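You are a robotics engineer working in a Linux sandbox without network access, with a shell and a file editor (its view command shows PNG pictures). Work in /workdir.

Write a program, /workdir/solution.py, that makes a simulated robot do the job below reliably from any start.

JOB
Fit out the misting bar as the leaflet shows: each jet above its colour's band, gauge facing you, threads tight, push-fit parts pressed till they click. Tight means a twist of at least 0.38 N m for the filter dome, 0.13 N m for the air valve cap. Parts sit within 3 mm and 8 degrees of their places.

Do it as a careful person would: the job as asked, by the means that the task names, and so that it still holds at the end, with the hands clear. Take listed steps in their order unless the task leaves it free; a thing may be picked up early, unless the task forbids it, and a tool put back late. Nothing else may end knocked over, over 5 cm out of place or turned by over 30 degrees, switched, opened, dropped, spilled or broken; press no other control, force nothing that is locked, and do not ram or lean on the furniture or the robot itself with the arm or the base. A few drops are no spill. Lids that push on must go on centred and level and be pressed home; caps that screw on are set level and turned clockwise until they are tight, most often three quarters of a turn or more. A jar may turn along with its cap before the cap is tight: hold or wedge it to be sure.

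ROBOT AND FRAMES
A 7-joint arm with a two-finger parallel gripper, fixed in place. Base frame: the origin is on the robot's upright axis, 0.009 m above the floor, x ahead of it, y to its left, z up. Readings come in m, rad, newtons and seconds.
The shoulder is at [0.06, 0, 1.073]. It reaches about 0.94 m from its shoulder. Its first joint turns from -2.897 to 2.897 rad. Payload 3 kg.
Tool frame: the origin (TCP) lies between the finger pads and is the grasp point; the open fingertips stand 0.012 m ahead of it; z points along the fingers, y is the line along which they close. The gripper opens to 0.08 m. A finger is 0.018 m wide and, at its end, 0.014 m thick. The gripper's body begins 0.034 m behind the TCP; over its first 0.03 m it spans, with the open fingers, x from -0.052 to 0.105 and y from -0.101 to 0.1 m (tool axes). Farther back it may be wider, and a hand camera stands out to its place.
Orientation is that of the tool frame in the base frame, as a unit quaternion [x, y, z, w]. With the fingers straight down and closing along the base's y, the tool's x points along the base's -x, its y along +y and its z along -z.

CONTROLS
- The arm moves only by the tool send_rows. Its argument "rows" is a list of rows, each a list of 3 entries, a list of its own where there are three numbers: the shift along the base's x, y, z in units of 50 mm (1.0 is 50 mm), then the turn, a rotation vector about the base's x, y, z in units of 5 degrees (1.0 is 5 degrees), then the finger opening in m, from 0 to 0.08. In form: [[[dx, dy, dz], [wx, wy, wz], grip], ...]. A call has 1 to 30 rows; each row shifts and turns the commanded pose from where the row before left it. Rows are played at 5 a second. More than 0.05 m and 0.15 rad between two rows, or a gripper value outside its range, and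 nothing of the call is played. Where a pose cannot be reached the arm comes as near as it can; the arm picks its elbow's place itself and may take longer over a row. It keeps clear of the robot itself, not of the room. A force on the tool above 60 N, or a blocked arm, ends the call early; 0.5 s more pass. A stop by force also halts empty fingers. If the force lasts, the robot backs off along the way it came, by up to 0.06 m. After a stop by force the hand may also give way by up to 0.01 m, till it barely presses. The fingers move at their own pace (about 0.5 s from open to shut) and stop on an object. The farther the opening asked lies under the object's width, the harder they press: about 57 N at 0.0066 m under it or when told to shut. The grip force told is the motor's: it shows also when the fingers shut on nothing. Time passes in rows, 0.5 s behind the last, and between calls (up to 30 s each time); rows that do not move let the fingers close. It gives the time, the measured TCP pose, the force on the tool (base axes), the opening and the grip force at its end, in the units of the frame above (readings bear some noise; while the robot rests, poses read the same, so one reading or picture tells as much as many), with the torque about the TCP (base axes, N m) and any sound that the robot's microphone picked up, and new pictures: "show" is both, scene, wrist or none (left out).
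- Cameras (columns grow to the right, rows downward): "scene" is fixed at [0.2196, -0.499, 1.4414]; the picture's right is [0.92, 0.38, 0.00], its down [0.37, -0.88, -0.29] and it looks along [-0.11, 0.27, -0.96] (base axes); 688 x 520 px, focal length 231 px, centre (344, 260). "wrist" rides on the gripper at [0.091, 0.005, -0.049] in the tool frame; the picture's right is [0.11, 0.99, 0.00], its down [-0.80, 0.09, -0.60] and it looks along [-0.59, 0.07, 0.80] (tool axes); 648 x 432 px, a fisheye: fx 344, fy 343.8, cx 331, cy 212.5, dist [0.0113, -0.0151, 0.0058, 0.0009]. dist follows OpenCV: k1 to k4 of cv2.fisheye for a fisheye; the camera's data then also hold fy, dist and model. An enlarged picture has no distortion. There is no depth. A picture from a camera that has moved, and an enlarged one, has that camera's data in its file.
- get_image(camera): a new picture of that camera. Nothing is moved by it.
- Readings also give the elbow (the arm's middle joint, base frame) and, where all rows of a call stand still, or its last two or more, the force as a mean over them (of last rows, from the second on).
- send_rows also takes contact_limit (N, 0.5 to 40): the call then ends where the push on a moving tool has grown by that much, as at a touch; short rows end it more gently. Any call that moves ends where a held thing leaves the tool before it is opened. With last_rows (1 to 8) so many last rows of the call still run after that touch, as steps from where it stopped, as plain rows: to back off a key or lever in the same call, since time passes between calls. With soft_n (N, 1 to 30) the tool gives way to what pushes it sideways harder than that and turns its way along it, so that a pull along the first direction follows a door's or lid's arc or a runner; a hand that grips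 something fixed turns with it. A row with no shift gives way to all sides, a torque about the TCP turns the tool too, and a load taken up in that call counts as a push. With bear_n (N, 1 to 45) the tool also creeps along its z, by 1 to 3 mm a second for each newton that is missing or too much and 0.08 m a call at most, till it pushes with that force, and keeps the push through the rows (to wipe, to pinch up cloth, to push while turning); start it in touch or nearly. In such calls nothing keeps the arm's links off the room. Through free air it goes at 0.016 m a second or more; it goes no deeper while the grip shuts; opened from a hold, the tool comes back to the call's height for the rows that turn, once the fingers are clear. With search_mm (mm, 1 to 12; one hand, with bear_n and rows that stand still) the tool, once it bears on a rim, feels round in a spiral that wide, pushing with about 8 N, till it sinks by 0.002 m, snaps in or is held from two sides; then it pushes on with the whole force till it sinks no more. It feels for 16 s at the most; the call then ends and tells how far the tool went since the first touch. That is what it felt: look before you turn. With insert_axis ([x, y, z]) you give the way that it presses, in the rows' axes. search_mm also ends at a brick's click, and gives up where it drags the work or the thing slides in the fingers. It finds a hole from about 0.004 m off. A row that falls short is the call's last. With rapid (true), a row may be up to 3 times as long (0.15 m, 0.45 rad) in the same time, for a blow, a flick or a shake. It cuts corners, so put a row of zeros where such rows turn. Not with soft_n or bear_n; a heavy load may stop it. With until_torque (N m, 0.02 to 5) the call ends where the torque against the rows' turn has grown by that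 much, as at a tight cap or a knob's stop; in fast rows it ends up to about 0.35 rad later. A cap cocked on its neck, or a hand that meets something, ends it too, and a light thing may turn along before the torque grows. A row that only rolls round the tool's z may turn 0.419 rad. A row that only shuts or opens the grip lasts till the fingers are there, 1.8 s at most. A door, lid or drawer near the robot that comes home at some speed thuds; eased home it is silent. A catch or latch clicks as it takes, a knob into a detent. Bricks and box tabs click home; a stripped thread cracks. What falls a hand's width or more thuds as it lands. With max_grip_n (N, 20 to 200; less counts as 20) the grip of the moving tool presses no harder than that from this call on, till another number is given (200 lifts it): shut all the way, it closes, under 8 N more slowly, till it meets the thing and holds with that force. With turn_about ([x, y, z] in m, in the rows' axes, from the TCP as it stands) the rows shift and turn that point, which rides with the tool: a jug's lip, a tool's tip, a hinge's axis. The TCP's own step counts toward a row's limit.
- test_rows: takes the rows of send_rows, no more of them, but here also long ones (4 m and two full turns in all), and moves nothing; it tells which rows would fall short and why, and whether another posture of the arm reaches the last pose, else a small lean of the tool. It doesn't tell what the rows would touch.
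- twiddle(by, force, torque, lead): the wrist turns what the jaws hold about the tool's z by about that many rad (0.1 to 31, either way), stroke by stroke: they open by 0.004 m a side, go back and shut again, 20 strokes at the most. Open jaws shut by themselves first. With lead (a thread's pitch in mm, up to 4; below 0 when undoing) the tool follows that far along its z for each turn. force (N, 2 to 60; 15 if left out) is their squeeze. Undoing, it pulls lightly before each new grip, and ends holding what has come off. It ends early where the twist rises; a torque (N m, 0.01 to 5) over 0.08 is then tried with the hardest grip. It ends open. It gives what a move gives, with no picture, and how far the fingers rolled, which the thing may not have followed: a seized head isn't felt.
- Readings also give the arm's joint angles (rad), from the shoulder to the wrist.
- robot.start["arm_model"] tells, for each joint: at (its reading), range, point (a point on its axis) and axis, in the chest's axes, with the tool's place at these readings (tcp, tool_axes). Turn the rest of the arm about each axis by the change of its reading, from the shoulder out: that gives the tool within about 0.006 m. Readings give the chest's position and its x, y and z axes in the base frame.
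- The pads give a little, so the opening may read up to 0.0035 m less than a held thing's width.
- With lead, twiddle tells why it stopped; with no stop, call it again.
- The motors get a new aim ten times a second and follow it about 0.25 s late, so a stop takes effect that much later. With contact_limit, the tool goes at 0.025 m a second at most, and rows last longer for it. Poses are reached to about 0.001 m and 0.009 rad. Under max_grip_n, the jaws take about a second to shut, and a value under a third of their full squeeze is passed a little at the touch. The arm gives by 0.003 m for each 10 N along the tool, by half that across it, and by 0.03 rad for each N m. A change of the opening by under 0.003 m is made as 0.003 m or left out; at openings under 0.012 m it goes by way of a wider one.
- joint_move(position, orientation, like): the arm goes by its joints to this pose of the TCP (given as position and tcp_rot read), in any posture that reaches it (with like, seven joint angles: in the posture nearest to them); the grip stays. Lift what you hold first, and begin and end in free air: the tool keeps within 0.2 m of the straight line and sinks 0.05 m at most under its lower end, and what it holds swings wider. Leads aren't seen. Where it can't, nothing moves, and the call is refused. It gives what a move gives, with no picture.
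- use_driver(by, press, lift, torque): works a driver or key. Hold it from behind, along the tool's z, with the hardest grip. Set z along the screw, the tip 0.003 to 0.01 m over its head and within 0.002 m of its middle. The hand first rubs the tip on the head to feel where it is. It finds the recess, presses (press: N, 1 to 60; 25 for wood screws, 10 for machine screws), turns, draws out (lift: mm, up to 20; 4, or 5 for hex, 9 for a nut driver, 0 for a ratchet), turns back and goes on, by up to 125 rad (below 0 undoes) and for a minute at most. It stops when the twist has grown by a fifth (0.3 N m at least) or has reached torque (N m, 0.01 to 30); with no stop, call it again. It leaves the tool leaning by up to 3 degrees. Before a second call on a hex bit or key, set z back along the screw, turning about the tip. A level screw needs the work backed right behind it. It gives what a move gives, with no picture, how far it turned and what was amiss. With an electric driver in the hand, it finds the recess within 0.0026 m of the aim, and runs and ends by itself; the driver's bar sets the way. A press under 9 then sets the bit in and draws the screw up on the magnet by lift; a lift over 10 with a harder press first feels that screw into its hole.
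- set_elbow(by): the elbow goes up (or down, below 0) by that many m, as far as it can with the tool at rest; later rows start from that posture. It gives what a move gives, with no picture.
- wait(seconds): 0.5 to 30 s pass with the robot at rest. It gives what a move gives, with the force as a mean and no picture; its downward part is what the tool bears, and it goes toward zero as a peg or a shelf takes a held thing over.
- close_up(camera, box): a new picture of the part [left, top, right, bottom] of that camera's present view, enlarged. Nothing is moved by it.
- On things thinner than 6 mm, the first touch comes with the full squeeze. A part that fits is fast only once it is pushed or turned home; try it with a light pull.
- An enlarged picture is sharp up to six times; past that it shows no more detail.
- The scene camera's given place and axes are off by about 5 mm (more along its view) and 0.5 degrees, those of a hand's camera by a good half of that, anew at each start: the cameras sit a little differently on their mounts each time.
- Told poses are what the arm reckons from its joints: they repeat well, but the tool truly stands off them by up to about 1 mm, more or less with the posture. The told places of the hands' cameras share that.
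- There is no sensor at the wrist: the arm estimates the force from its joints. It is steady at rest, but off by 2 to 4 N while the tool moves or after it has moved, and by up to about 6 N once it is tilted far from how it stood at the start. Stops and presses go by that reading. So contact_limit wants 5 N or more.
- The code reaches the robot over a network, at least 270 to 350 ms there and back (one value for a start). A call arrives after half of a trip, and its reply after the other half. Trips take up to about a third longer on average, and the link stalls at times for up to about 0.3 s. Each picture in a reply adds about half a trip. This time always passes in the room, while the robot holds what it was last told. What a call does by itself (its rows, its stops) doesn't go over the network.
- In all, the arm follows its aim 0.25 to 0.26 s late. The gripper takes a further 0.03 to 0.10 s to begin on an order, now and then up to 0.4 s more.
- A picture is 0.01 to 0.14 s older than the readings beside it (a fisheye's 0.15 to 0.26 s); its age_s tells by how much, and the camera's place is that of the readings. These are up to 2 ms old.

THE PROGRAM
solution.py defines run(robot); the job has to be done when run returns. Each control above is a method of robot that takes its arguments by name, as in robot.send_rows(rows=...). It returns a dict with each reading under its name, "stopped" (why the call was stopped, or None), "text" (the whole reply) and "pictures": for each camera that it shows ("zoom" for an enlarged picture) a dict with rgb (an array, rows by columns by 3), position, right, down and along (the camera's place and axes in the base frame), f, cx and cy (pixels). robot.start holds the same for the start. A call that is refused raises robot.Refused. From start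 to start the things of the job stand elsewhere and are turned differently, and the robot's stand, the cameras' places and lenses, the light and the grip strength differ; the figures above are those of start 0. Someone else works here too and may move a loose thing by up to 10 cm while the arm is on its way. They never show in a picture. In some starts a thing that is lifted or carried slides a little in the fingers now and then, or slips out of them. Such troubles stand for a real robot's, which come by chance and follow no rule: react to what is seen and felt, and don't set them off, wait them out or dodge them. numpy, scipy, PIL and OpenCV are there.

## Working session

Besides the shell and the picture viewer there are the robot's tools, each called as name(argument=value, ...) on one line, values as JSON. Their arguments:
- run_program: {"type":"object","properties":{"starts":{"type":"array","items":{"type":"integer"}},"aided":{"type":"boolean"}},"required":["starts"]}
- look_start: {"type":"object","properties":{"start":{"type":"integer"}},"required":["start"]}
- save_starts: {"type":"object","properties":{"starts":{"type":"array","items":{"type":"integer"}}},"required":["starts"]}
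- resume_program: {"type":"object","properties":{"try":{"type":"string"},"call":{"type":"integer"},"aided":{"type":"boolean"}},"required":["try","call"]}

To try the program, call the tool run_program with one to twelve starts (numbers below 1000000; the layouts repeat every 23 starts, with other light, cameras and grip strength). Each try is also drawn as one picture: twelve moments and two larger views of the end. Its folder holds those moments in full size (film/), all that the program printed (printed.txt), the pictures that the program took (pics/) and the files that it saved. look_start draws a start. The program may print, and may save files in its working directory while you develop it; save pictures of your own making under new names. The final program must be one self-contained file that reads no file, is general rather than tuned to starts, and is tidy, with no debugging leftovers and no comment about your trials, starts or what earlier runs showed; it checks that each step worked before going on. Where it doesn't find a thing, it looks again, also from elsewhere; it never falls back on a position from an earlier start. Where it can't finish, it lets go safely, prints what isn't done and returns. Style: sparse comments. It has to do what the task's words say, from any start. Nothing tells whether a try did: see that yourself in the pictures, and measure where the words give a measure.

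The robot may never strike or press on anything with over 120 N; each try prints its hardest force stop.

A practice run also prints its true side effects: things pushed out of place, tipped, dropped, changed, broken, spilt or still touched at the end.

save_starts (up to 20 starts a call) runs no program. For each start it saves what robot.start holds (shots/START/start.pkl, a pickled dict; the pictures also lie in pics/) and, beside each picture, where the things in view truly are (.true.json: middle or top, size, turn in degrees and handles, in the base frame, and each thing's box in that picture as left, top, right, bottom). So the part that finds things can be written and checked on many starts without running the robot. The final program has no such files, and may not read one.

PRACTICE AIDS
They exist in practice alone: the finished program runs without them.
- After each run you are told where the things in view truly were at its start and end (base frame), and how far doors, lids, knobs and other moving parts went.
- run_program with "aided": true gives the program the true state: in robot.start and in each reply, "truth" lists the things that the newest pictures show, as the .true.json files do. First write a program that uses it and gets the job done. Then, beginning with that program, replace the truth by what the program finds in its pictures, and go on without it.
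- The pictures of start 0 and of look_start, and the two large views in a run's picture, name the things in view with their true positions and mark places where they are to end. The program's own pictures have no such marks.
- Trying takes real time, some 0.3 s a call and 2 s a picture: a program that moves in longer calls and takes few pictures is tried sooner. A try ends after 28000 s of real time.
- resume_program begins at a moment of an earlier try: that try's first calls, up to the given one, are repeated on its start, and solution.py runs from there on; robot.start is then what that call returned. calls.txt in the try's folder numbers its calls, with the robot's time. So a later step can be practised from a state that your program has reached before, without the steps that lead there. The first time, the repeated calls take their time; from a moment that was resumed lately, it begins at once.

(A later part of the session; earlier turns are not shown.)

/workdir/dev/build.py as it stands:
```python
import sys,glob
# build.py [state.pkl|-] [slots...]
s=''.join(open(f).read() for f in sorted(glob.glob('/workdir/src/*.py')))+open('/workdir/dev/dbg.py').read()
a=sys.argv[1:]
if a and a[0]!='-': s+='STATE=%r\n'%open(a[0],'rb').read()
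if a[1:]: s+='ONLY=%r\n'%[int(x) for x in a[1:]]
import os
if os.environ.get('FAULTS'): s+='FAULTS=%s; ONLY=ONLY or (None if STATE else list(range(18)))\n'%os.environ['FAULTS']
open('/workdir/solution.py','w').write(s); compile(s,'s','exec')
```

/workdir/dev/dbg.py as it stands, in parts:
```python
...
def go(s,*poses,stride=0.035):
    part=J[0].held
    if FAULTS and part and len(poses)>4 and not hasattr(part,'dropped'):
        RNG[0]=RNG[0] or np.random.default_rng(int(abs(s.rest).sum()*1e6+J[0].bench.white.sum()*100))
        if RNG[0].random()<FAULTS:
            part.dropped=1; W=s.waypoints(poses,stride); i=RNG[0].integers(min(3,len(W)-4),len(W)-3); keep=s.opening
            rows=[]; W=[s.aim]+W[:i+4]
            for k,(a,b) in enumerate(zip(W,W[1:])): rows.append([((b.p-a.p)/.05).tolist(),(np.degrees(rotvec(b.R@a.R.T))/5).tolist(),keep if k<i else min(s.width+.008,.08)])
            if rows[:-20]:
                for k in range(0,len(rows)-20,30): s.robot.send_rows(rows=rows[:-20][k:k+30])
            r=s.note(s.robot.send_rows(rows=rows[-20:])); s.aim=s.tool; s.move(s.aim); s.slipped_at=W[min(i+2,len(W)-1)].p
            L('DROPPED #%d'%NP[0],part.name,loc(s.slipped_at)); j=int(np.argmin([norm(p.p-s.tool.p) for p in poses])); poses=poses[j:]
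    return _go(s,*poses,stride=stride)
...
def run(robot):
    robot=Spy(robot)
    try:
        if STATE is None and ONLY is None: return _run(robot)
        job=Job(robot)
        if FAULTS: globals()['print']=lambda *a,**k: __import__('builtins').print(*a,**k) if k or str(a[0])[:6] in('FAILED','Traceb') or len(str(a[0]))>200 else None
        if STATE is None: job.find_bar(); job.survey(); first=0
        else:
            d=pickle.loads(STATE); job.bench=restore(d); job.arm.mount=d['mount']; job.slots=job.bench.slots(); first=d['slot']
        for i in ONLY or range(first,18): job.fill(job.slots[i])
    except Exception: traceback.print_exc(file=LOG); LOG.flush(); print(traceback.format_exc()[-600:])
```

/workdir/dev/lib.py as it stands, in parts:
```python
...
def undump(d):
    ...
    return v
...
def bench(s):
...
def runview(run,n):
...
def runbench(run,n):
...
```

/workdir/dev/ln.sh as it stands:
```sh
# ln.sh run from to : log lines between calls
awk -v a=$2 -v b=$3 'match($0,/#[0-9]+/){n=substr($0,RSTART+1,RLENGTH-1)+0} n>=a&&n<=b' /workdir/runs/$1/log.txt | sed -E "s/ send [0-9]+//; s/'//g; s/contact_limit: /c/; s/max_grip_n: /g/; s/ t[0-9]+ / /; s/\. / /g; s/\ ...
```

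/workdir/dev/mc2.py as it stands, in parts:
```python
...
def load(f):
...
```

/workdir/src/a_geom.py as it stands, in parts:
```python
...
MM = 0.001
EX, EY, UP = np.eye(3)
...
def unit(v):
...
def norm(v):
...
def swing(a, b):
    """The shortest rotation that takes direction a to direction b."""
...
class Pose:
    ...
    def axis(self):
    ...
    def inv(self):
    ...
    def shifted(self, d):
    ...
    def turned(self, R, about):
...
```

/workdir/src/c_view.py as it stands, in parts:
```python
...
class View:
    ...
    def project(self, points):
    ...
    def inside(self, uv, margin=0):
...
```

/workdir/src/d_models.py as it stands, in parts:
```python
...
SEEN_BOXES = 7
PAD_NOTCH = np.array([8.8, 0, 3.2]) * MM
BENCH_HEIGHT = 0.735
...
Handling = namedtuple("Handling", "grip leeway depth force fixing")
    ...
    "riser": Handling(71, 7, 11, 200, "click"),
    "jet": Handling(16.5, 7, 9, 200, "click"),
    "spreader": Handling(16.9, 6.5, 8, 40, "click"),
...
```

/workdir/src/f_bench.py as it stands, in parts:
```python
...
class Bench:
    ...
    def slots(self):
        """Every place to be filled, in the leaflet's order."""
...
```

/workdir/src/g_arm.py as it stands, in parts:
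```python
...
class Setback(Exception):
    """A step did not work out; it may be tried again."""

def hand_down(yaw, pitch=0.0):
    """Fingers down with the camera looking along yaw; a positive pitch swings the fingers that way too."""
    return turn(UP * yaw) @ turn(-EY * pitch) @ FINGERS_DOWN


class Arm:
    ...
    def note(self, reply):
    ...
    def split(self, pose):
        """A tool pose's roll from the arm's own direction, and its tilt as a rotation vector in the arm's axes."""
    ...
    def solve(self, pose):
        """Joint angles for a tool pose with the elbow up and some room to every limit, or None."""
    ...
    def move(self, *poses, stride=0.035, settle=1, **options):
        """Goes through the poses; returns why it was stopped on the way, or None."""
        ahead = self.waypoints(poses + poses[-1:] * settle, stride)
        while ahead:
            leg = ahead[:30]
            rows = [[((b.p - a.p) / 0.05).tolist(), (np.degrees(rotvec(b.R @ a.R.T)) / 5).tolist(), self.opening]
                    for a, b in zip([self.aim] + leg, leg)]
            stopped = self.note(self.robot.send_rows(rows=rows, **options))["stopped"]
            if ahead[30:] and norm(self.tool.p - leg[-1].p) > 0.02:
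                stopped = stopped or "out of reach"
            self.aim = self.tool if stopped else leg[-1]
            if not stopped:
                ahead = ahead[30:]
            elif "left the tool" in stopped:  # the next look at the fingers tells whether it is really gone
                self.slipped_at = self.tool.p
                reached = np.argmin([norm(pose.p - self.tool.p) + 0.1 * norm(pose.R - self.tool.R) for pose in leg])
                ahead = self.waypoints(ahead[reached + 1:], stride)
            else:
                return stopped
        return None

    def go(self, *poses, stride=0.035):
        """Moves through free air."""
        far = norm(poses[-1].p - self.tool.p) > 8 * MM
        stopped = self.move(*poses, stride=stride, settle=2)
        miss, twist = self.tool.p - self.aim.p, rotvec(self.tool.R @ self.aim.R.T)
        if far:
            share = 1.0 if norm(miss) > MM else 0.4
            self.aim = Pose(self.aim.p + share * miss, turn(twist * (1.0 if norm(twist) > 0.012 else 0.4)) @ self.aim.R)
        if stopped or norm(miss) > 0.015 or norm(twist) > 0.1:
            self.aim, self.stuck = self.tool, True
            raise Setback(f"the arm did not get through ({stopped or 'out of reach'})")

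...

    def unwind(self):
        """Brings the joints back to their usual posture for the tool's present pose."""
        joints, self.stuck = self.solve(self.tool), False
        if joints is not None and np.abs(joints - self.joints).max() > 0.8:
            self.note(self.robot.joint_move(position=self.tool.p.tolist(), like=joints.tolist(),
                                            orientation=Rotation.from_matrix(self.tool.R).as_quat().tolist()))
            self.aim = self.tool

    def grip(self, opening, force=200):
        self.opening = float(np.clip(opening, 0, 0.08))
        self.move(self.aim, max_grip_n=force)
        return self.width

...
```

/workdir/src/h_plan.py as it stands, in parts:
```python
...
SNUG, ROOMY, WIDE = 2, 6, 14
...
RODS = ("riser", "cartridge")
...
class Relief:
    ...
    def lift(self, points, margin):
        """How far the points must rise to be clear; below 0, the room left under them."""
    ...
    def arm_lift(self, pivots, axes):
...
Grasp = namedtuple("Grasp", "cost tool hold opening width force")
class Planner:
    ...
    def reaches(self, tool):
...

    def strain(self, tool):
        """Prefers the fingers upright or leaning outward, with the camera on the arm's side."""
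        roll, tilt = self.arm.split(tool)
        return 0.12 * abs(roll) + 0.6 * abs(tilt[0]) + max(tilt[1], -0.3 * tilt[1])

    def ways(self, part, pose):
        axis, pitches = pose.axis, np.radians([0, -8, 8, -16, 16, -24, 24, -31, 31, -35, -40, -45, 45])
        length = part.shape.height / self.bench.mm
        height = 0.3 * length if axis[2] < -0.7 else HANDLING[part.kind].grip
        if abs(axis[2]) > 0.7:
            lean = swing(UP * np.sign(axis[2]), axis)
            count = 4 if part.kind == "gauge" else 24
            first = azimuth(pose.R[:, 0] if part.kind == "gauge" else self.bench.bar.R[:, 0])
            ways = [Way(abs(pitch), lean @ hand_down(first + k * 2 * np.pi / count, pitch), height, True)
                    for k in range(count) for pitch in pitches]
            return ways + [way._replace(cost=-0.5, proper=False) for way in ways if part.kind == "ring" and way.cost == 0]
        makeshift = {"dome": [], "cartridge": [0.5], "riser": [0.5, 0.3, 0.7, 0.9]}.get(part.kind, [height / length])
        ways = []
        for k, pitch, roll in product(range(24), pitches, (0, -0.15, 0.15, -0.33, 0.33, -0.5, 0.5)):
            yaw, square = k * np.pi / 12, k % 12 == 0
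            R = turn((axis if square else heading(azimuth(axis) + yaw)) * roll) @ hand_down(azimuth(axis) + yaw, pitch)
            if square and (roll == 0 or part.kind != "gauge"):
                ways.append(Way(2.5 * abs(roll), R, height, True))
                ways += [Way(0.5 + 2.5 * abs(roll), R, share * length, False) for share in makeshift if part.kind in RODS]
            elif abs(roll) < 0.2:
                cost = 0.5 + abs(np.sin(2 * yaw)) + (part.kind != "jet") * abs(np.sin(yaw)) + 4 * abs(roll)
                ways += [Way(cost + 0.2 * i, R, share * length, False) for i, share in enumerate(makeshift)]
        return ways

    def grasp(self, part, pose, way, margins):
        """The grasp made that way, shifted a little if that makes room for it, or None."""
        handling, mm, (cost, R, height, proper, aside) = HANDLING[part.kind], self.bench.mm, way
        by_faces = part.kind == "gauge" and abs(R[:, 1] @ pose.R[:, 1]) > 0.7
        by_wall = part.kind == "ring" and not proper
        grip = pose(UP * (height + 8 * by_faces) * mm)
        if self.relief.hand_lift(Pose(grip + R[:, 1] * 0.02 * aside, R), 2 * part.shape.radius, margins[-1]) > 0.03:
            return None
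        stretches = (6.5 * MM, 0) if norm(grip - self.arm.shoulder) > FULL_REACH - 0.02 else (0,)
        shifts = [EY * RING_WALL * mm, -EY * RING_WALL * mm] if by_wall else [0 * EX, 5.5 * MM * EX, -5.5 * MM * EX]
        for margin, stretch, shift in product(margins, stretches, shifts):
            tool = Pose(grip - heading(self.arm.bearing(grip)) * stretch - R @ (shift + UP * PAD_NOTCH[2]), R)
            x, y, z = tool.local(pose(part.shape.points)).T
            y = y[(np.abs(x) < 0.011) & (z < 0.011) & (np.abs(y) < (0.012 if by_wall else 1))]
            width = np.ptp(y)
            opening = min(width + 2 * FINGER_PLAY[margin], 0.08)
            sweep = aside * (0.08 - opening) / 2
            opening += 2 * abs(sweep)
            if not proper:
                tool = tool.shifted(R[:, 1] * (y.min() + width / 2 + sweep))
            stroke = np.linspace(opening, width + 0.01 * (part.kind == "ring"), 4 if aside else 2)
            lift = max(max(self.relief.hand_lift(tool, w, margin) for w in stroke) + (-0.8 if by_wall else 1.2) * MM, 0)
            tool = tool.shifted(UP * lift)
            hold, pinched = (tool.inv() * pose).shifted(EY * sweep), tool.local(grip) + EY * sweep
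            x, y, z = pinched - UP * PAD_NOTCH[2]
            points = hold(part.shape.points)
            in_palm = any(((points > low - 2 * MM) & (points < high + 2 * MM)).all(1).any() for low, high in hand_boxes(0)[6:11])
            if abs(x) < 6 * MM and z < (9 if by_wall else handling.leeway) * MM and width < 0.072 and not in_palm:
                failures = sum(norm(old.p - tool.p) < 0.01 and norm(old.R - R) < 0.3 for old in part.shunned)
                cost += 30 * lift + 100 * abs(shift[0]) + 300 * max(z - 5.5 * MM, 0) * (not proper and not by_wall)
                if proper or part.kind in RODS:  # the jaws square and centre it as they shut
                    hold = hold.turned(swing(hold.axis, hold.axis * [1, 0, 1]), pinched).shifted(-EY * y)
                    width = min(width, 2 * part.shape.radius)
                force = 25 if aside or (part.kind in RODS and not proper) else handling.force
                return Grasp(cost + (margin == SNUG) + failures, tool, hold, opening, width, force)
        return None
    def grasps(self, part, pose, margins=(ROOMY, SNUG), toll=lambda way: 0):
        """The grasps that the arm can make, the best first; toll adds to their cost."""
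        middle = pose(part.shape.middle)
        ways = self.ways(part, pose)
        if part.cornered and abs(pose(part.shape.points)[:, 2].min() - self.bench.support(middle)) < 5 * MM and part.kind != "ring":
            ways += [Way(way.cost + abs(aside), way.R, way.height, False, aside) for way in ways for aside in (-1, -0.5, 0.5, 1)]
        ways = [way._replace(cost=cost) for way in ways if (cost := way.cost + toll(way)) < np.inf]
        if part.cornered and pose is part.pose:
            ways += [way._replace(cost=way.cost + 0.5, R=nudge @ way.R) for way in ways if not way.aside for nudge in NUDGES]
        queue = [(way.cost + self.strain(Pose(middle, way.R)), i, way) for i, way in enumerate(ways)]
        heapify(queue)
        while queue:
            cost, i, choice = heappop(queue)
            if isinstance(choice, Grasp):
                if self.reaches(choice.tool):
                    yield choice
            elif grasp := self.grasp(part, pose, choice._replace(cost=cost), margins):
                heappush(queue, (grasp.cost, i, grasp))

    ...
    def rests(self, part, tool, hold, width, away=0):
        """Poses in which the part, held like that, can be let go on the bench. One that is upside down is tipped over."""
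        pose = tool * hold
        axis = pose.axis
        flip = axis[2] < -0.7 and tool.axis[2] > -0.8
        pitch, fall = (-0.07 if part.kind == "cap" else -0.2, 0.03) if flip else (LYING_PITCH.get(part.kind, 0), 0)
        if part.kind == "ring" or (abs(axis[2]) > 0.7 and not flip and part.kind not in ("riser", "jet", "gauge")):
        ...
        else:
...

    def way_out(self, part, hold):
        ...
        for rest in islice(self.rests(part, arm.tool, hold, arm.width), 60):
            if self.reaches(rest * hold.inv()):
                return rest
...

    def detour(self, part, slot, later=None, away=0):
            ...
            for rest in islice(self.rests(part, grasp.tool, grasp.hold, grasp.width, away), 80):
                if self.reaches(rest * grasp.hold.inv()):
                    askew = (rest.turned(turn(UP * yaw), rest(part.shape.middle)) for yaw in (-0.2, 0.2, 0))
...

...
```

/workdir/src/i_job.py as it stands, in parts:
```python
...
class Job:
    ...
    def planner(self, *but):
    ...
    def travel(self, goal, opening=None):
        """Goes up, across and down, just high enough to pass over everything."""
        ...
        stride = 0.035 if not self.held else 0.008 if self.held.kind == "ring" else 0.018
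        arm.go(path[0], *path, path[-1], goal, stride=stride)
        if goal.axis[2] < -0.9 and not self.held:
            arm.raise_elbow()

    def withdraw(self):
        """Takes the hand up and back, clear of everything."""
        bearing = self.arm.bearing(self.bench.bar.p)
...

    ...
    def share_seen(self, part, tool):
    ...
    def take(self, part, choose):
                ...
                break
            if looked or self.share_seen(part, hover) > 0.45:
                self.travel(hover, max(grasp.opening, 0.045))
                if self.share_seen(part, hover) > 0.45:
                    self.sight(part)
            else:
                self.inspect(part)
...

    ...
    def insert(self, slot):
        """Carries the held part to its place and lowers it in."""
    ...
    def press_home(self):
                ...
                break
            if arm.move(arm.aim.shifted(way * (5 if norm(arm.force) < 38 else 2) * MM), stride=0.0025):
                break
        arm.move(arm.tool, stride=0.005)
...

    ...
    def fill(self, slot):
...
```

```bash
cd /workdir && cat > dev/jets2.py <<'E'
import glob,re,sys,numpy as np
np.set_printoptions(precision=1,suppress=True,linewidth=200)
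num=lambda s:[float(x) for x in s.split()]
rows=[]
for f in sorted(glob.glob('/workdir/runs/0*/log.txt')):
    run=f.split('/')[-2]
    if run[:3] not in sys.argv[1:]: continue
    g=None; z=None
    for l in open(f):
        m=re.match(r' sight#.*jet \S+ \[(.*?)\]',l)
        if m: z=num(m[1])[2]
        m=re.match(r"  #\d+ send 2 \{'max_grip_n': (200|40|25|30)\} t\d+ \[(.*?)\] F .* w(\S+) g(\S+)",l)
        if m and z and float(m[4])>15 and float(m[3])>1: g=(round(num(m[2])[2]-z,1),float(m[3]),float(m[4]))
        if g and 'jet' in l:
            m=re.match(r' hold#.* grip \[(.*?)\]',l)
            if m: rows.append([*g,*num(m[1])]); g=None
            elif 'slipped' in l: print('SLIP',run,g); g=None
R=np.array(rows); P=R[R[:,1]<18]; print(len(P),np.percentile(P,[2,10,25,50,75,90,98],axis=0).T); print(P[P[:,0]>9.8][:, :].round(1).tolist()); print(np.sort(R[R[:,1]>18][:,1]))
E
python dev/jets2.py 035 038 044 052; sh dev/ln.sh 052_start115 62 92 | cut -c1-110
```

```text
SLIP 035_start15 (9.2, 28.2, 32.8)
SLIP 044_start67 (8.2, 14.4, 55.3)
SLIP 052_start115 (6.1, 31.4, 41.8)
SLIP 052_start125 (9.8, 14.2, 64.0)
SLIP 052_start126 (11.2, 14.6, 55.4)
212 [[ 4.2  5.3  6.7  8.1  8.8  9.9 19.7]
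 [14.1 14.3 14.5 15.4 16.3 16.8 17.2]
 [31.7 33.1 41.1 52.3 59.7 64.3 66.5]
 [-6.1 -5.3 -4.6 -3.7 -1.1  0.8  1.8]
 [-0.6 -0.3 -0.2 -0.1  0.2  0.3  0.4]
 [ 4.3  5.   6.2  7.2  7.8  8.6 10.4]]
[[11.8, 15.5, 66.2, -5.1, -0.1, 10.9], [10.5, 14.2, 57.1, 4.6, -0.1, 10.8], [11.3, 15.5, 54.0, -5.9, 0.2, 10.1], [10.1, 15.2, 54.0, 0.8, 0.0, 10.3], [21.7, 14.9, 35.5, -0.2, -0.2, 5.0], [13.1, 14.7, 38.6, 1.7, -0.2, 10.1], [10.2, 14.4, 59.9, -5.8, -0.1, 7.3], [10.8, 14.4, 62.0, -6.8, 0.1, 9.7], [10.6, 14.1, 56.6, -6.5, 0.2, 8.7], [10.5, 14.4, 55.2, -6.1, -0.3, 8.4], [10.2, 14.5, 34.0, 4.4, 0.1, 10.6], [9.9, 15.7, 59.6, -4.0, -0.3, 9.7], [10.4, 14.2, 63.9, -6.8, 0.2, 7.8], [10.0, 14.2, 64.2, -5.9, 0.2, 8.6], [10.0, 13.9, 64.3, -5.9, 0.2, 8.4], [22.0, 15.0, 58.0, 0.1, 0.2, 5.0], [10.3, 14.9, 34.7, -5.8, 0.1, 8.4], [21.8, 16.9, 48.3, -0.6, -0.4, 4.9], [22.1, 16.9, 47.9, 0.4, 0.0, 5.3], [11.1, 16.7, 48.0, -5.0, -0.1, 10.4], [21.5, 17.2, 48.5, -0.5, -0.1, 5.0], [9.9, 16.3, 54.0, 1.9, -0.0, 10.0]]
[19.1 19.8 20.5 20.7 20.8 20.8 21.9 22.1 22.5 24.2 25.7 25.7 25.8 27.3 27.3 27.5 27.7 27.9 27.9 28.  28.  28.  28.2 28.6 28.8 28.9 29.4 29.5 29.7 29.7 29.8 30.  30.  30.  31.5 31.5 31.6 31.8 31.8
 31.9 32.  32.  32.3 32.3 32.4]
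 #62 [152.5 65.8 59.1] F [ 0 -1 2] w0.0 g30.1 
 #63 {c6} [152.7 67 29.8] F [-0 -1 1] w0.0 g29.4 TOUCH 
 #64 [152.9 67.2 29.8] F [ 0 -2 5] w0.0 g29.9 
 #65 [153.5 67.6 29.9] F [ 0 -3 8] w0.0 g29.6 
 #66 {c20} [148.7 77.3 33.4] F [ 3 -3 11] w0.0 g30.3 
 extra {out of reach, approached as far as arm can: row 5 (row 5: arm is stretched; short by 0.004 m and 0.0 r
 #67 [147 75.6 70.9] F [ 1 -1 0] w0.0 g29.4 
 #68 [120.3 50.8 161.7] F [ 0 -1 -1] w79.6 g0.1 
 sight#69 red jet 0.96 [140.9 76.3 8.5] tilt 89.6 az -29 moved [ 5.9 -9.9 0.4]
 #70 [133.7 56.2 165.7] F [-1 -1 -2] w79.6 g0.1 
 sight#71 red jet 0.96 [141.2 76.2 8.6] tilt 89.5 az -29 moved [ 0.3 -0.1 0.1]
 #72 [155.8 68.4 59.8] F [-0 -3 1] w0.0 g32.0 
 #73 {c6} [155.8 69.7 29.9] F [ 2 -2 6] w0.0 g32.4 
 #74 [156.1 70.2 29.8] F [ 2 -2 8] w0.0 g32.5 
 #75 {c20} [150.2 75.6 29.6] F [ 1 -2 3] w0.0 g32.0 TOUCH 
 extra {out of reach, approached as far as arm can: row 5 (row 5: arm is stretched; short by 0.004 m and 0.0 r
 #76 [150.5 75.7 74.5] F [ 1 -1 0] w0.0 g32.5 
 #77 [122.5 49.4 162.7] F [-1 -2 2] w79.6 g0.1 
 sight#78 red jet 0.98 [137.1 81.5 8.6] tilt 89.6 az -30 moved [ 1.2 -2.1 0 ]
 #79 [151.6 72 85.6] F [ 1 -2 2] w48.6 g0.1 
 #80 [151.5 71.6 58.4] F [ 0 -1 1] w48.6 g0.0 
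 sight#81 red jet 0.97 [136.7 81.6 8.1] tilt 90.1 az -29 moved [-0.4 0.1 -0.5]
 #82 [152.2 78.2 47.2] F [ 1 -0 1] w39.5 g0.1 
 #83 {c9} [152.2 77.5 14.1] F [ 1 -2 1] w39.5 g0.1 
 #84 {g200} [152.2 77.5 14.2] F [ 1 -2 1] w31.4 g41.8 
 #85 {c40} [152.3 78.4 38.9] F [ 1 -1 -1] w31.4 g41.8 
 #86 [187.7 53.3 115.6] F [ 1 -1 0] w0.0 g32.5 stopped in row 9: held thing left tool thud 
 #87 [ 464 -143.7 35.1] F [-0 0 1] w0.0 g31.8 
 #88 [ 463.9 -143.6 35.3] F [0 0 0] w0.0 g33.3 
SB check_hold red jet has slipped out of fingers
 #89 [ 463.9 -143.6 35.2] F [0 0 0] w0.0 g32.6 
 #90 {g200} [ 463.9 -143.6 35.3] F [-0 0 0] w10.1 g0.0 
 #91 {c20} [ 464.3 -142.9 67.3] F [-0 -2 0] w10.1 g0.1 
 #92 [ 463.6 -143.6 113.9] F [-0 -1 1] w10.1 g0.1 
```

```bash
cd /workdir && ls runs/052_start115/film; cd dev; cat > t12.py <<'E'
from lib import *
run='052_start115'; B,A=runbench(run,392); ims=[]
for f in sorted(glob.glob(f'/workdir/runs/{run}/v*.pkl')):
    n=int(f.split('/v')[-1][:-4]); v=undump(pickle.load(open(f,'rb')))
    ins=[bool(v.inside(v.project(B.bar(np.array(p)*MM)),5)) for p in((252,106,8),(176,150,8),(168,254,8))]
    if any(ins) and n<400: print(n,ins)
E
python t12.py; sh ln.sh 052_start115 93 112 | cut -c1-100 | tail -12;  sh ln.sh 052_start115 392 394
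```

```text
00_0s.png
01_37s.png
02_87s.png
03_154s.png
04_239s.png
05_332s.png
06_481s.png
07_627s.png
08_969s.png
09_1371s.png
10_1545s.png
11_1731s.png
9 [True, True, False]
17 [True, True, False]
31 [True, True, True]
33 [True, False, False]
37 [True, False, False]
47 [True, True, True]
49 [True, True, False]
52 [True, False, False]
59 [True, True, True]
94 [True, True, False]
103 [True, False, False]
104 [True, False, False]
109 [True, False, False]
201 [True, False, False]
202 [True, False, False]
207 [True, False, False]
258 [True, True, False]
298 [False, True, True]
321 [True, True, True]
333 [True, True, False]
341 [True, True, True]
353 [True, True, False]
392 [False, False, True]
394 [False, True, False]
399 [True, True, True]
 mouth#104 [-0.73 -0.03 0.01] q [-0.79 0.91 -0.31 1.27 0.29 1 -0.22]
 #105 [273.7 0.2 125.6] F [-0 -1 1] w19.9 g22.5 
 #106 {c8} [274.6 -0 94.6] F [-1 -1 -1] w19.9 g22.4 
 lowered#106: calls 1 tool-lowest [ 0.1 -0.9 -0.4] allowed 1.5 lean 0
 #107 {g200} [274.6 -0 94.8] F [-1 -1 -0] w30.0 g0.1 
 #108 [274.6 0 139.2] F [-0 -1 -0] w30.0 g0.1 
 seat#109 float 0.98 [274.5 0.1 54.4] tilt 0.3 az -84 moved [-0.1 0.1 -0.5]
FILLED float
== #109 slot 1 ring [-251.5 -126.3 26.8] tilt 1.3 az -106
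 #110 [-251.9 -126.7 78 ] F [-1 -1 -1] w71.2 g0.1 
 sight#111 ring 0.96 [-252.2 -126.8 26.4] tilt 0.4 az 144 moved [-0.7 -0.5 -0.4]
 #112 [-252.9 -126.7 66.1] F [-0 -0 2] w71.2 g0.2 
 seat#392 orange jet 0.98 [ 67.9 -0.1 121.3] tilt 0.2 az 137 moved [-0.8 -0.1 -0.2]
FILLED orange jet
== #392 slot 12 green jet [171.6 135.2 8.2] tilt 91.1 az 74
 #393 [192.4 86.8 151.9] F [ 2 -0 2] w80.0 g0.0 
SB sight green jet is not where it was expected
 sight#394 green jet 0.00 [168.5 136.1 8.5] tilt 91.6 az 68 moved [-3.1 0.9 0.3]
```

```bash
cd /workdir/dev; cat > t12.py <<'E'
from lib import *
run='052_start115'; B,A=runbench(run,392); ims=[]
for n in(47,59,94,399):
    v=runview(run,n); im=v.rgb[...,::-1].copy()
    for p in((252,106,8),(176,150,8),(168,254,8)): cv2.circle(im,tuple(int(x) for x in v.project(B.bar(np.array(p)*MM))),25,(255,0,255),2)
    ims.append(cv2.resize(im,(350,350),interpolation=cv2.INTER_AREA))
cv2.imwrite('/tmp/a.png',np.hstack(ims))
E
python t12.py
```

```text
(no output)
```

View /tmp/a.png

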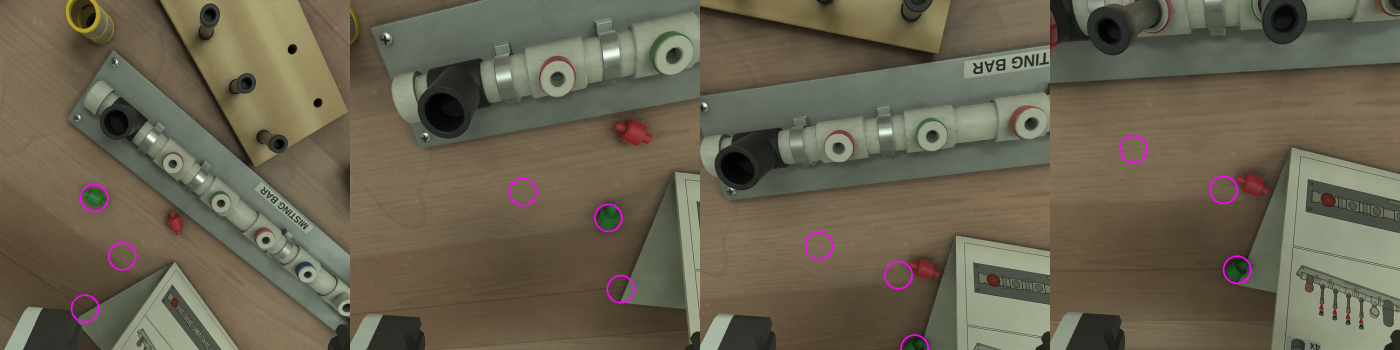

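```bash
cd /workdir && python - <<'E'
import sys
sys.path.insert(0,'/workdir/dev'); from ed import sub
sub('h_plan.py',
('''    def strain(self, tool):''','''    def comes_down_to(self, tool):
        return self.reaches(tool) and self.arm.solve(tool.shifted(UP * 0.1)) is not None

    def strain(self, tool):'''),
('if self.reaches(choice.tool):','if self.comes_down_to(choice.tool):'),
('            if self.reaches(rest * hold.inv()):','            if self.comes_down_to(rest * hold.inv()):'),
('if self.reaches(rest * grasp.hold.inv()):','if self.comes_down_to(rest * grasp.hold.inv()):'),
(' for share in makeshift if part.kind in RODS]',' for share in makeshift]'),
('''        grip = pose(UP * (height + 8 * by_faces) * mm)
''','''        grip, lying = pose(UP * (height + 8 * by_faces) * mm), abs(pose.axis[2]) <= 0.7
        clearance = (-0.8 if by_wall else 0.2 if part.kind == "jet" else 1.2) * MM
'''),
('for w in stroke) + (-0.8 if by_wall else 1.2) * MM, 0)','for w in stroke) + clearance, 0)'),
(('''            if abs(x) < 6 * MM and z <''','''        return None

    def grasps'''),'''            down = unit(-R[2] * [1, 0, 1])
            shallow = lying * max(6 * MM + pinched @ down - np.abs(down) @ FINGERTIP, 0)
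            if (abs(x) > 6 * MM or z > (9 if by_wall else handling.leeway) * MM or width > 0.072 or in_palm
                    or (proper and shallow > MM)):
                continue
            failures = sum(norm(old.p - tool.p) < 0.01 and norm(old.R - R) < 0.3 for old in part.shunned)
            cost += 30 * lift + 100 * abs(shift[0]) + 300 * shallow + (margin == SNUG) + failures
            if proper or part.kind in RODS:  # the jaws square and centre it as they shut
                hold = hold.turned(swing(hold.axis, hold.axis * [1, 0, 1]), pinched).shifted(-EY * y)
                width = min(width, 2 * part.shape.radius)
            return Grasp(cost, tool, hold, opening, width, handling.force if proper else 20)
'''))
sub('d_models.py',('PAD_NOTCH = np.array([8.8, 0, 3.2]) * MM','PAD_NOTCH, FINGERTIP = np.array([8.8, 0, 3.2]) * MM, np.array([9, 0, 12]) * MM'),
('"jet": Handling(16.5, 7, 9, 200, "click")','"jet": Handling(16.5, 7, 9, 36, "click")'))
sub('g_arm.py',
('''def hand_down(''','''class OutOfReach(Setback):
    """The joints could not follow."""


def hand_down('''),
('''            raise Setback(f"the arm did not get through ({stopped or 'out of reach'})")''',
'''            raise Setback(stopped) if stopped not in (None, "short") else OutOfReach("the arm does not get there")'''),
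('stopped = stopped or "out of reach"','stopped = stopped or "short"'),
(('''    def unwind(self):''','''    def grip('''),'''    def joint_move(self, pose, joints):
        self.note(self.robot.joint_move(position=pose.p.tolist(), like=joints.tolist(),
                                        orientation=Rotation.from_matrix(pose.R).as_quat().tolist()))
        self.aim, self.stuck = self.tool, False

    def unwind(self):
        """Brings the joints back to their usual posture for the tool's present pose."""
        joints, self.stuck = self.solve(self.tool), False
        if joints is not None and np.abs(joints - self.joints).max() > 0.8:
            self.joint_move(self.tool, joints)

'''))
sub('i_job.py',
('''        arm.go(path[0], *path, path[-1], goal, stride=stride)
''','''        try:
            arm.go(path[0], *path, path[-1], goal, stride=stride)
        except OutOfReach:
            self.swing_over(goal, points)
            arm.go(goal, stride=stride)
'''),
('''    def withdraw(self):''','''    def swing_over(self, goal, points):
        """When a joint has run to its end: works the hand up, and takes it over the goal in the arm's usual posture."""
        arm, relief, height = self.arm, self.planner().relief, max(self.bench.level + 0.26, goal.p[2])
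        for _ in range(12):
            if arm.tool.p[2] < height - 0.02:
                arm.move(Pose([*arm.tool.p[:2], height], arm.tool.R), stride=0.02)
                arm.aim = arm.tool
        above = Pose([*goal.p[:2], height], goal.R)
        joints = arm.solve(above)
        sweep = [] if joints is None else map(arm.forward, np.linspace(arm.joints, joints, 30))
        if max((max(relief.lift(tool(points), WIDE), relief.arm_lift(*links)) for tool, *links in sweep), default=0) > -0.03:
            raise Setback("the arm does not get there")
        arm.joint_move(above, joints)

    def withdraw(self):'''),
('''            if looked or self.share_seen(part, hover) > 0.45:
                self.travel(hover, max(grasp.opening, 0.045))
''','''            if looked or self.share_seen(part, hover) > 0.45:
                part.shunned.append(grasp.tool)
                self.travel(hover, max(grasp.opening, 0.045))
                part.shunned.pop()
'''),
('''            if arm.move(arm.aim.shifted(way * (5 if norm(arm.force) < 38 else 2) * MM), stride=0.0025):
                break''','''            firm = {"max_grip_n": 200} if self.held.kind == "jet" and norm(arm.force) > 20 else {}
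            if arm.move(arm.aim.shifted(way * (5 if norm(arm.force) < 38 else 2) * MM), stride=0.0025, **firm):
                break'''))
E
python dev/build.py runs/052_start117/s483.pkl
```

```text
(no output)
```

resume_program(try="052_start117", call=483)

```text
start 117: the program ran to its end; ended at 1442 s after 160 calls; force stops 0; side effects: none; picture: runs/053_start117/film.png
truly, at the start (base frame, m): seal ring middle [0.176, 0.351, 0.77], turned 7.0 degrees; valve float middle [0.409, 0.31, 0.761], turned -28.0 degrees; mesh cartridge middle [-0.037, 0.38, 0.773], turned 113.0 degrees; filter dome middle [0.096, 0.553, 0.769], turned 103.0 degrees; air valve cap middle [0.365, 0.339, 0.756], turned -6.0 degrees; small pressure gauge middle [0.148, 0.434, 0.754], turned -131.0 degrees; mist riser middle [0.516, 0.442, 0.788], turned -5.0 degrees; mist riser middle [0.575, 0.454, 0.788], turned 46.0 degrees; mist riser middle [0.633, 0.467, 0.788], turned 125.0 degrees; mist riser middle [0.692, 0.479, 0.788], turned -86.0 degrees; blue jet middle [0.788, 0.382, 0.752], turned -32.0 degrees; orange jet middle [0.571, 0.504, 0.752], turned -143.0 degrees; green jet middle [0.496, 0.316, 0.752], turned 124.0 degrees; red jet middle [0.45, 0.524, 0.752], turned 33.0 degrees; mist spreader middle [0.31, 0.506, 0.753], turned -92.0 degrees; mist spreader middle [0.308, 0.392, 0.753], turned 62.0 degrees
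truly, at the end (base frame, m): seal ring middle [0.209, 0.568, 0.803], turned -9.0 degrees; filter dome middle [0.209, 0.567, 0.838], turned 42.0 degrees; air valve cap middle [0.602, 0.595, 0.824], turned 117.0 degrees; small pressure gauge middle [0.278, 0.572, 0.822], turned 4.0 degrees; mist riser middle [0.343, 0.577, 0.828], turned 14.0 degrees; mist riser middle [0.408, 0.582, 0.828], turned 65.0 degrees; mist riser middle [0.473, 0.586, 0.828], turned 143.0 degrees; blue jet middle [0.343, 0.577, 0.874], turned -166.0 degrees; orange jet middle [0.408, 0.582, 0.874], turned -178.0 degrees; green jet middle [0.473, 0.586, 0.874], turned -116.0 degrees; mist spreader middle [0.408, 0.582, 0.891], turned -133.0 degrees; mist spreader middle [0.343, 0.577, 0.891], turned 97.0 degrees; mist spreader middle [0.537, 0.591, 0.891], turned -154.0 degrees; mist spreader middle [0.473, 0.586, 0.891], turned -164.0 degrees; misting parts block middle [0.611, 0.429, 0.751], turned 12.0 degrees; leaflet middle [0.397, 0.795, 0.884], turned 22.0 degrees
the spreader is not where it was expected
the spreader is not where it was expected
the spreader is not where it was expected
```

```bash
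cd /workdir; sh dev/ln.sh 053_start117 0 160 | grep -E "hold|sight|seat|==|SB|extra|snap|FAIL|Error|join|thud" | cut -c1-125 | head -60
```

```text
== #1 slot 15 spreader [-91.6 -62.1 -4.7] tilt 6.0 az -124
 sight#3 spreader 0.86 [-91.9 -64.9 18.4] tilt 179.5 az 103 moved [-0.3 -2.8 23.1]
 sight#6 spreader 0.88 [-92.2 -65.1 18.7] tilt 179.3 az -58 moved [-0.3 -0.2 0.3]
 hold#13 spreader 0.60 d [ 0.51 -0.15 -0.7 ] rot [-0.06 -0.03 -0.03] grip [-13.54 -0.15 16.69]
== #16 slot 15 spreader [-105 -114.7 31.4] tilt 101.3 az 90
SB sight spreader is not where it was expected
 sight#18 spreader 0.04 [-102.5 -115.1 31.2] tilt 101.2 az 93 moved [ 2.5 -0.4 -0.2]
== #21 slot 15 spreader [-38.1 -68.8 -0.1] tilt 0.3 az 117
 sight#23 spreader 0.93 [-37.3 -69.3 -0 ] tilt 0.2 az 23 moved [ 0.8 -0.5 0.1]
 hold#29 spreader 0.89 d [-0.95 -0.1 -0.23] rot [-0.69 0.02 -0.02] grip [-0.96 -0.1 2.96]
 #35 [ 64 -1.8 157.3] F [-2 0 29] w19.4 g36.6 snap 
 seat#39 spreader 0.87 [ 65.2 -0.2 137.7] tilt 0.3 az 23 moved [ 0.2 -0.2 -0.2]
== #39 slot 16 spreader [369 -54.2 -0.6] tilt 0.9 az 23
 sight#41 spreader 0.95 [369.7 -54.3 -0.1] tilt 0.2 az -4 moved [ 0.7 -0.1 0.5]
 hold#48 spreader 0.93 d [-0.22 -0.14 -0.08] rot [ 0.63 -0.17 -0.28] grip [-0.22 -0.14 3.11]
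 #55 [129.1 -1.6 157.4] F [-1 0 34] w19.4 g36.9 snap 
 seat#59 spreader 0.86 [130 -0.1 138 ] tilt 0.2 az 7 moved [ 0.1 -0.1 0.1]
== #59 slot 17 spreader None
 sight#63 spreader 0.77 [-108.4 -157.9 17.9] tilt 176.1 az 96 moved [0.9 0.2 1.3]
 hold#69 spreader 0.81 d [-0.05 -0.3 -1.03] rot [-0.48 0.03 -0.01] grip [ 0.23 -0.3 17.77]
== #72 slot 17 spreader [ -60 -106 17.8] tilt 180.0 az 96
 sight#75 spreader 0.87 [ -59.6 -106.6 18.6] tilt 179.3 az -20 moved [ 0.4 -0.6 0.8]
 hold#82 spreader 0.92 d [-0.11 -0.11 -0.2 ] rot [ 1.34 -0.03 0.46] grip [-7.88 -0.11 12.27]
== #85 slot 17 spreader [ -60 -114.7 42.3] tilt 101.3 az 90
SB sight spreader is not where it was expected
 sight#87 spreader 0.10 [ -60.3 -114.5 42.2] tilt 102.8 az 88 moved [-0.3 0.2 -0.1]
== #90 slot 17 spreader None
 sight#95 spreader 0.77 [ -73.7 -160.6 18.2] tilt 177.3 az 66 moved [0.7 0.2 1.3]
 hold#101 spreader 0.87 d [-0.18 -0.01 -0.22] rot [0.38 0.05 0.14] grip [ 5.32 -0.01 14.55]
== #104 slot 17 spreader [ -60 -106 17.8] tilt 180.0 az 126
 sight#108 spreader 0.87 [ -60.2 -106.4 18.6] tilt 179.3 az -24 moved [-0.2 -0.4 0.8]
 hold#115 spreader 0.93 d [-0.01 -0.14 0.16] rot [-1.48 -0.04 -0.26] grip [-7.74 -0.14 12.59]
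== #118 slot 17 spreader [ -60 -114.7 42.3] tilt 101.3 az 90
SB sight spreader is not where it was expected
 sight#120 spreader 0.11 [ -60.3 -114.5 42.2] tilt 102.2 az 89 moved [-0.3 0.2 -0.1]
== #139 slot 17 spreader [ -53.2 -127.3 6.2] tilt 78.7 az -56
 sight#141 spreader 1.00 [ -52.4 -127.2 6 ] tilt 75.4 az -56 moved [ 0.8 0.1 -0.2]
 hold#148 spreader 0.96 d [-0.4 -0.19 -0.74] rot [-0.44 0.17 -0.55] grip [ 0.67 -0.19 4.84]
 #156 [191 -4.3 154.4] F [ 0 1 40] w19.6 g35.6 snap 
 seat#160 spreader 0.99 [195.2 0.1 137.7] tilt 1.7 az -137 moved [ 0.3 0.1 -0.2]
```

```bash
cd /workdir && python - <<'E'
import sys
sys.path.insert(0,'/workdir/dev'); from ed import sub
sub('h_plan.py',('else -0.2, 0.03)','else -0.4, 0.03)'))
sub('dev/dbg.py',('len(W)-3); keep','min(len(W)-3,12)); keep'),
("        for i in ONLY or range(first,18): job.fill(job.slots[i])","        for i in ONLY or range(first,18):\n            if not job.fill(job.slots[i]): break"))
E
FAULTS=0.25 python dev/build.py -
```

```text
(no output)
```

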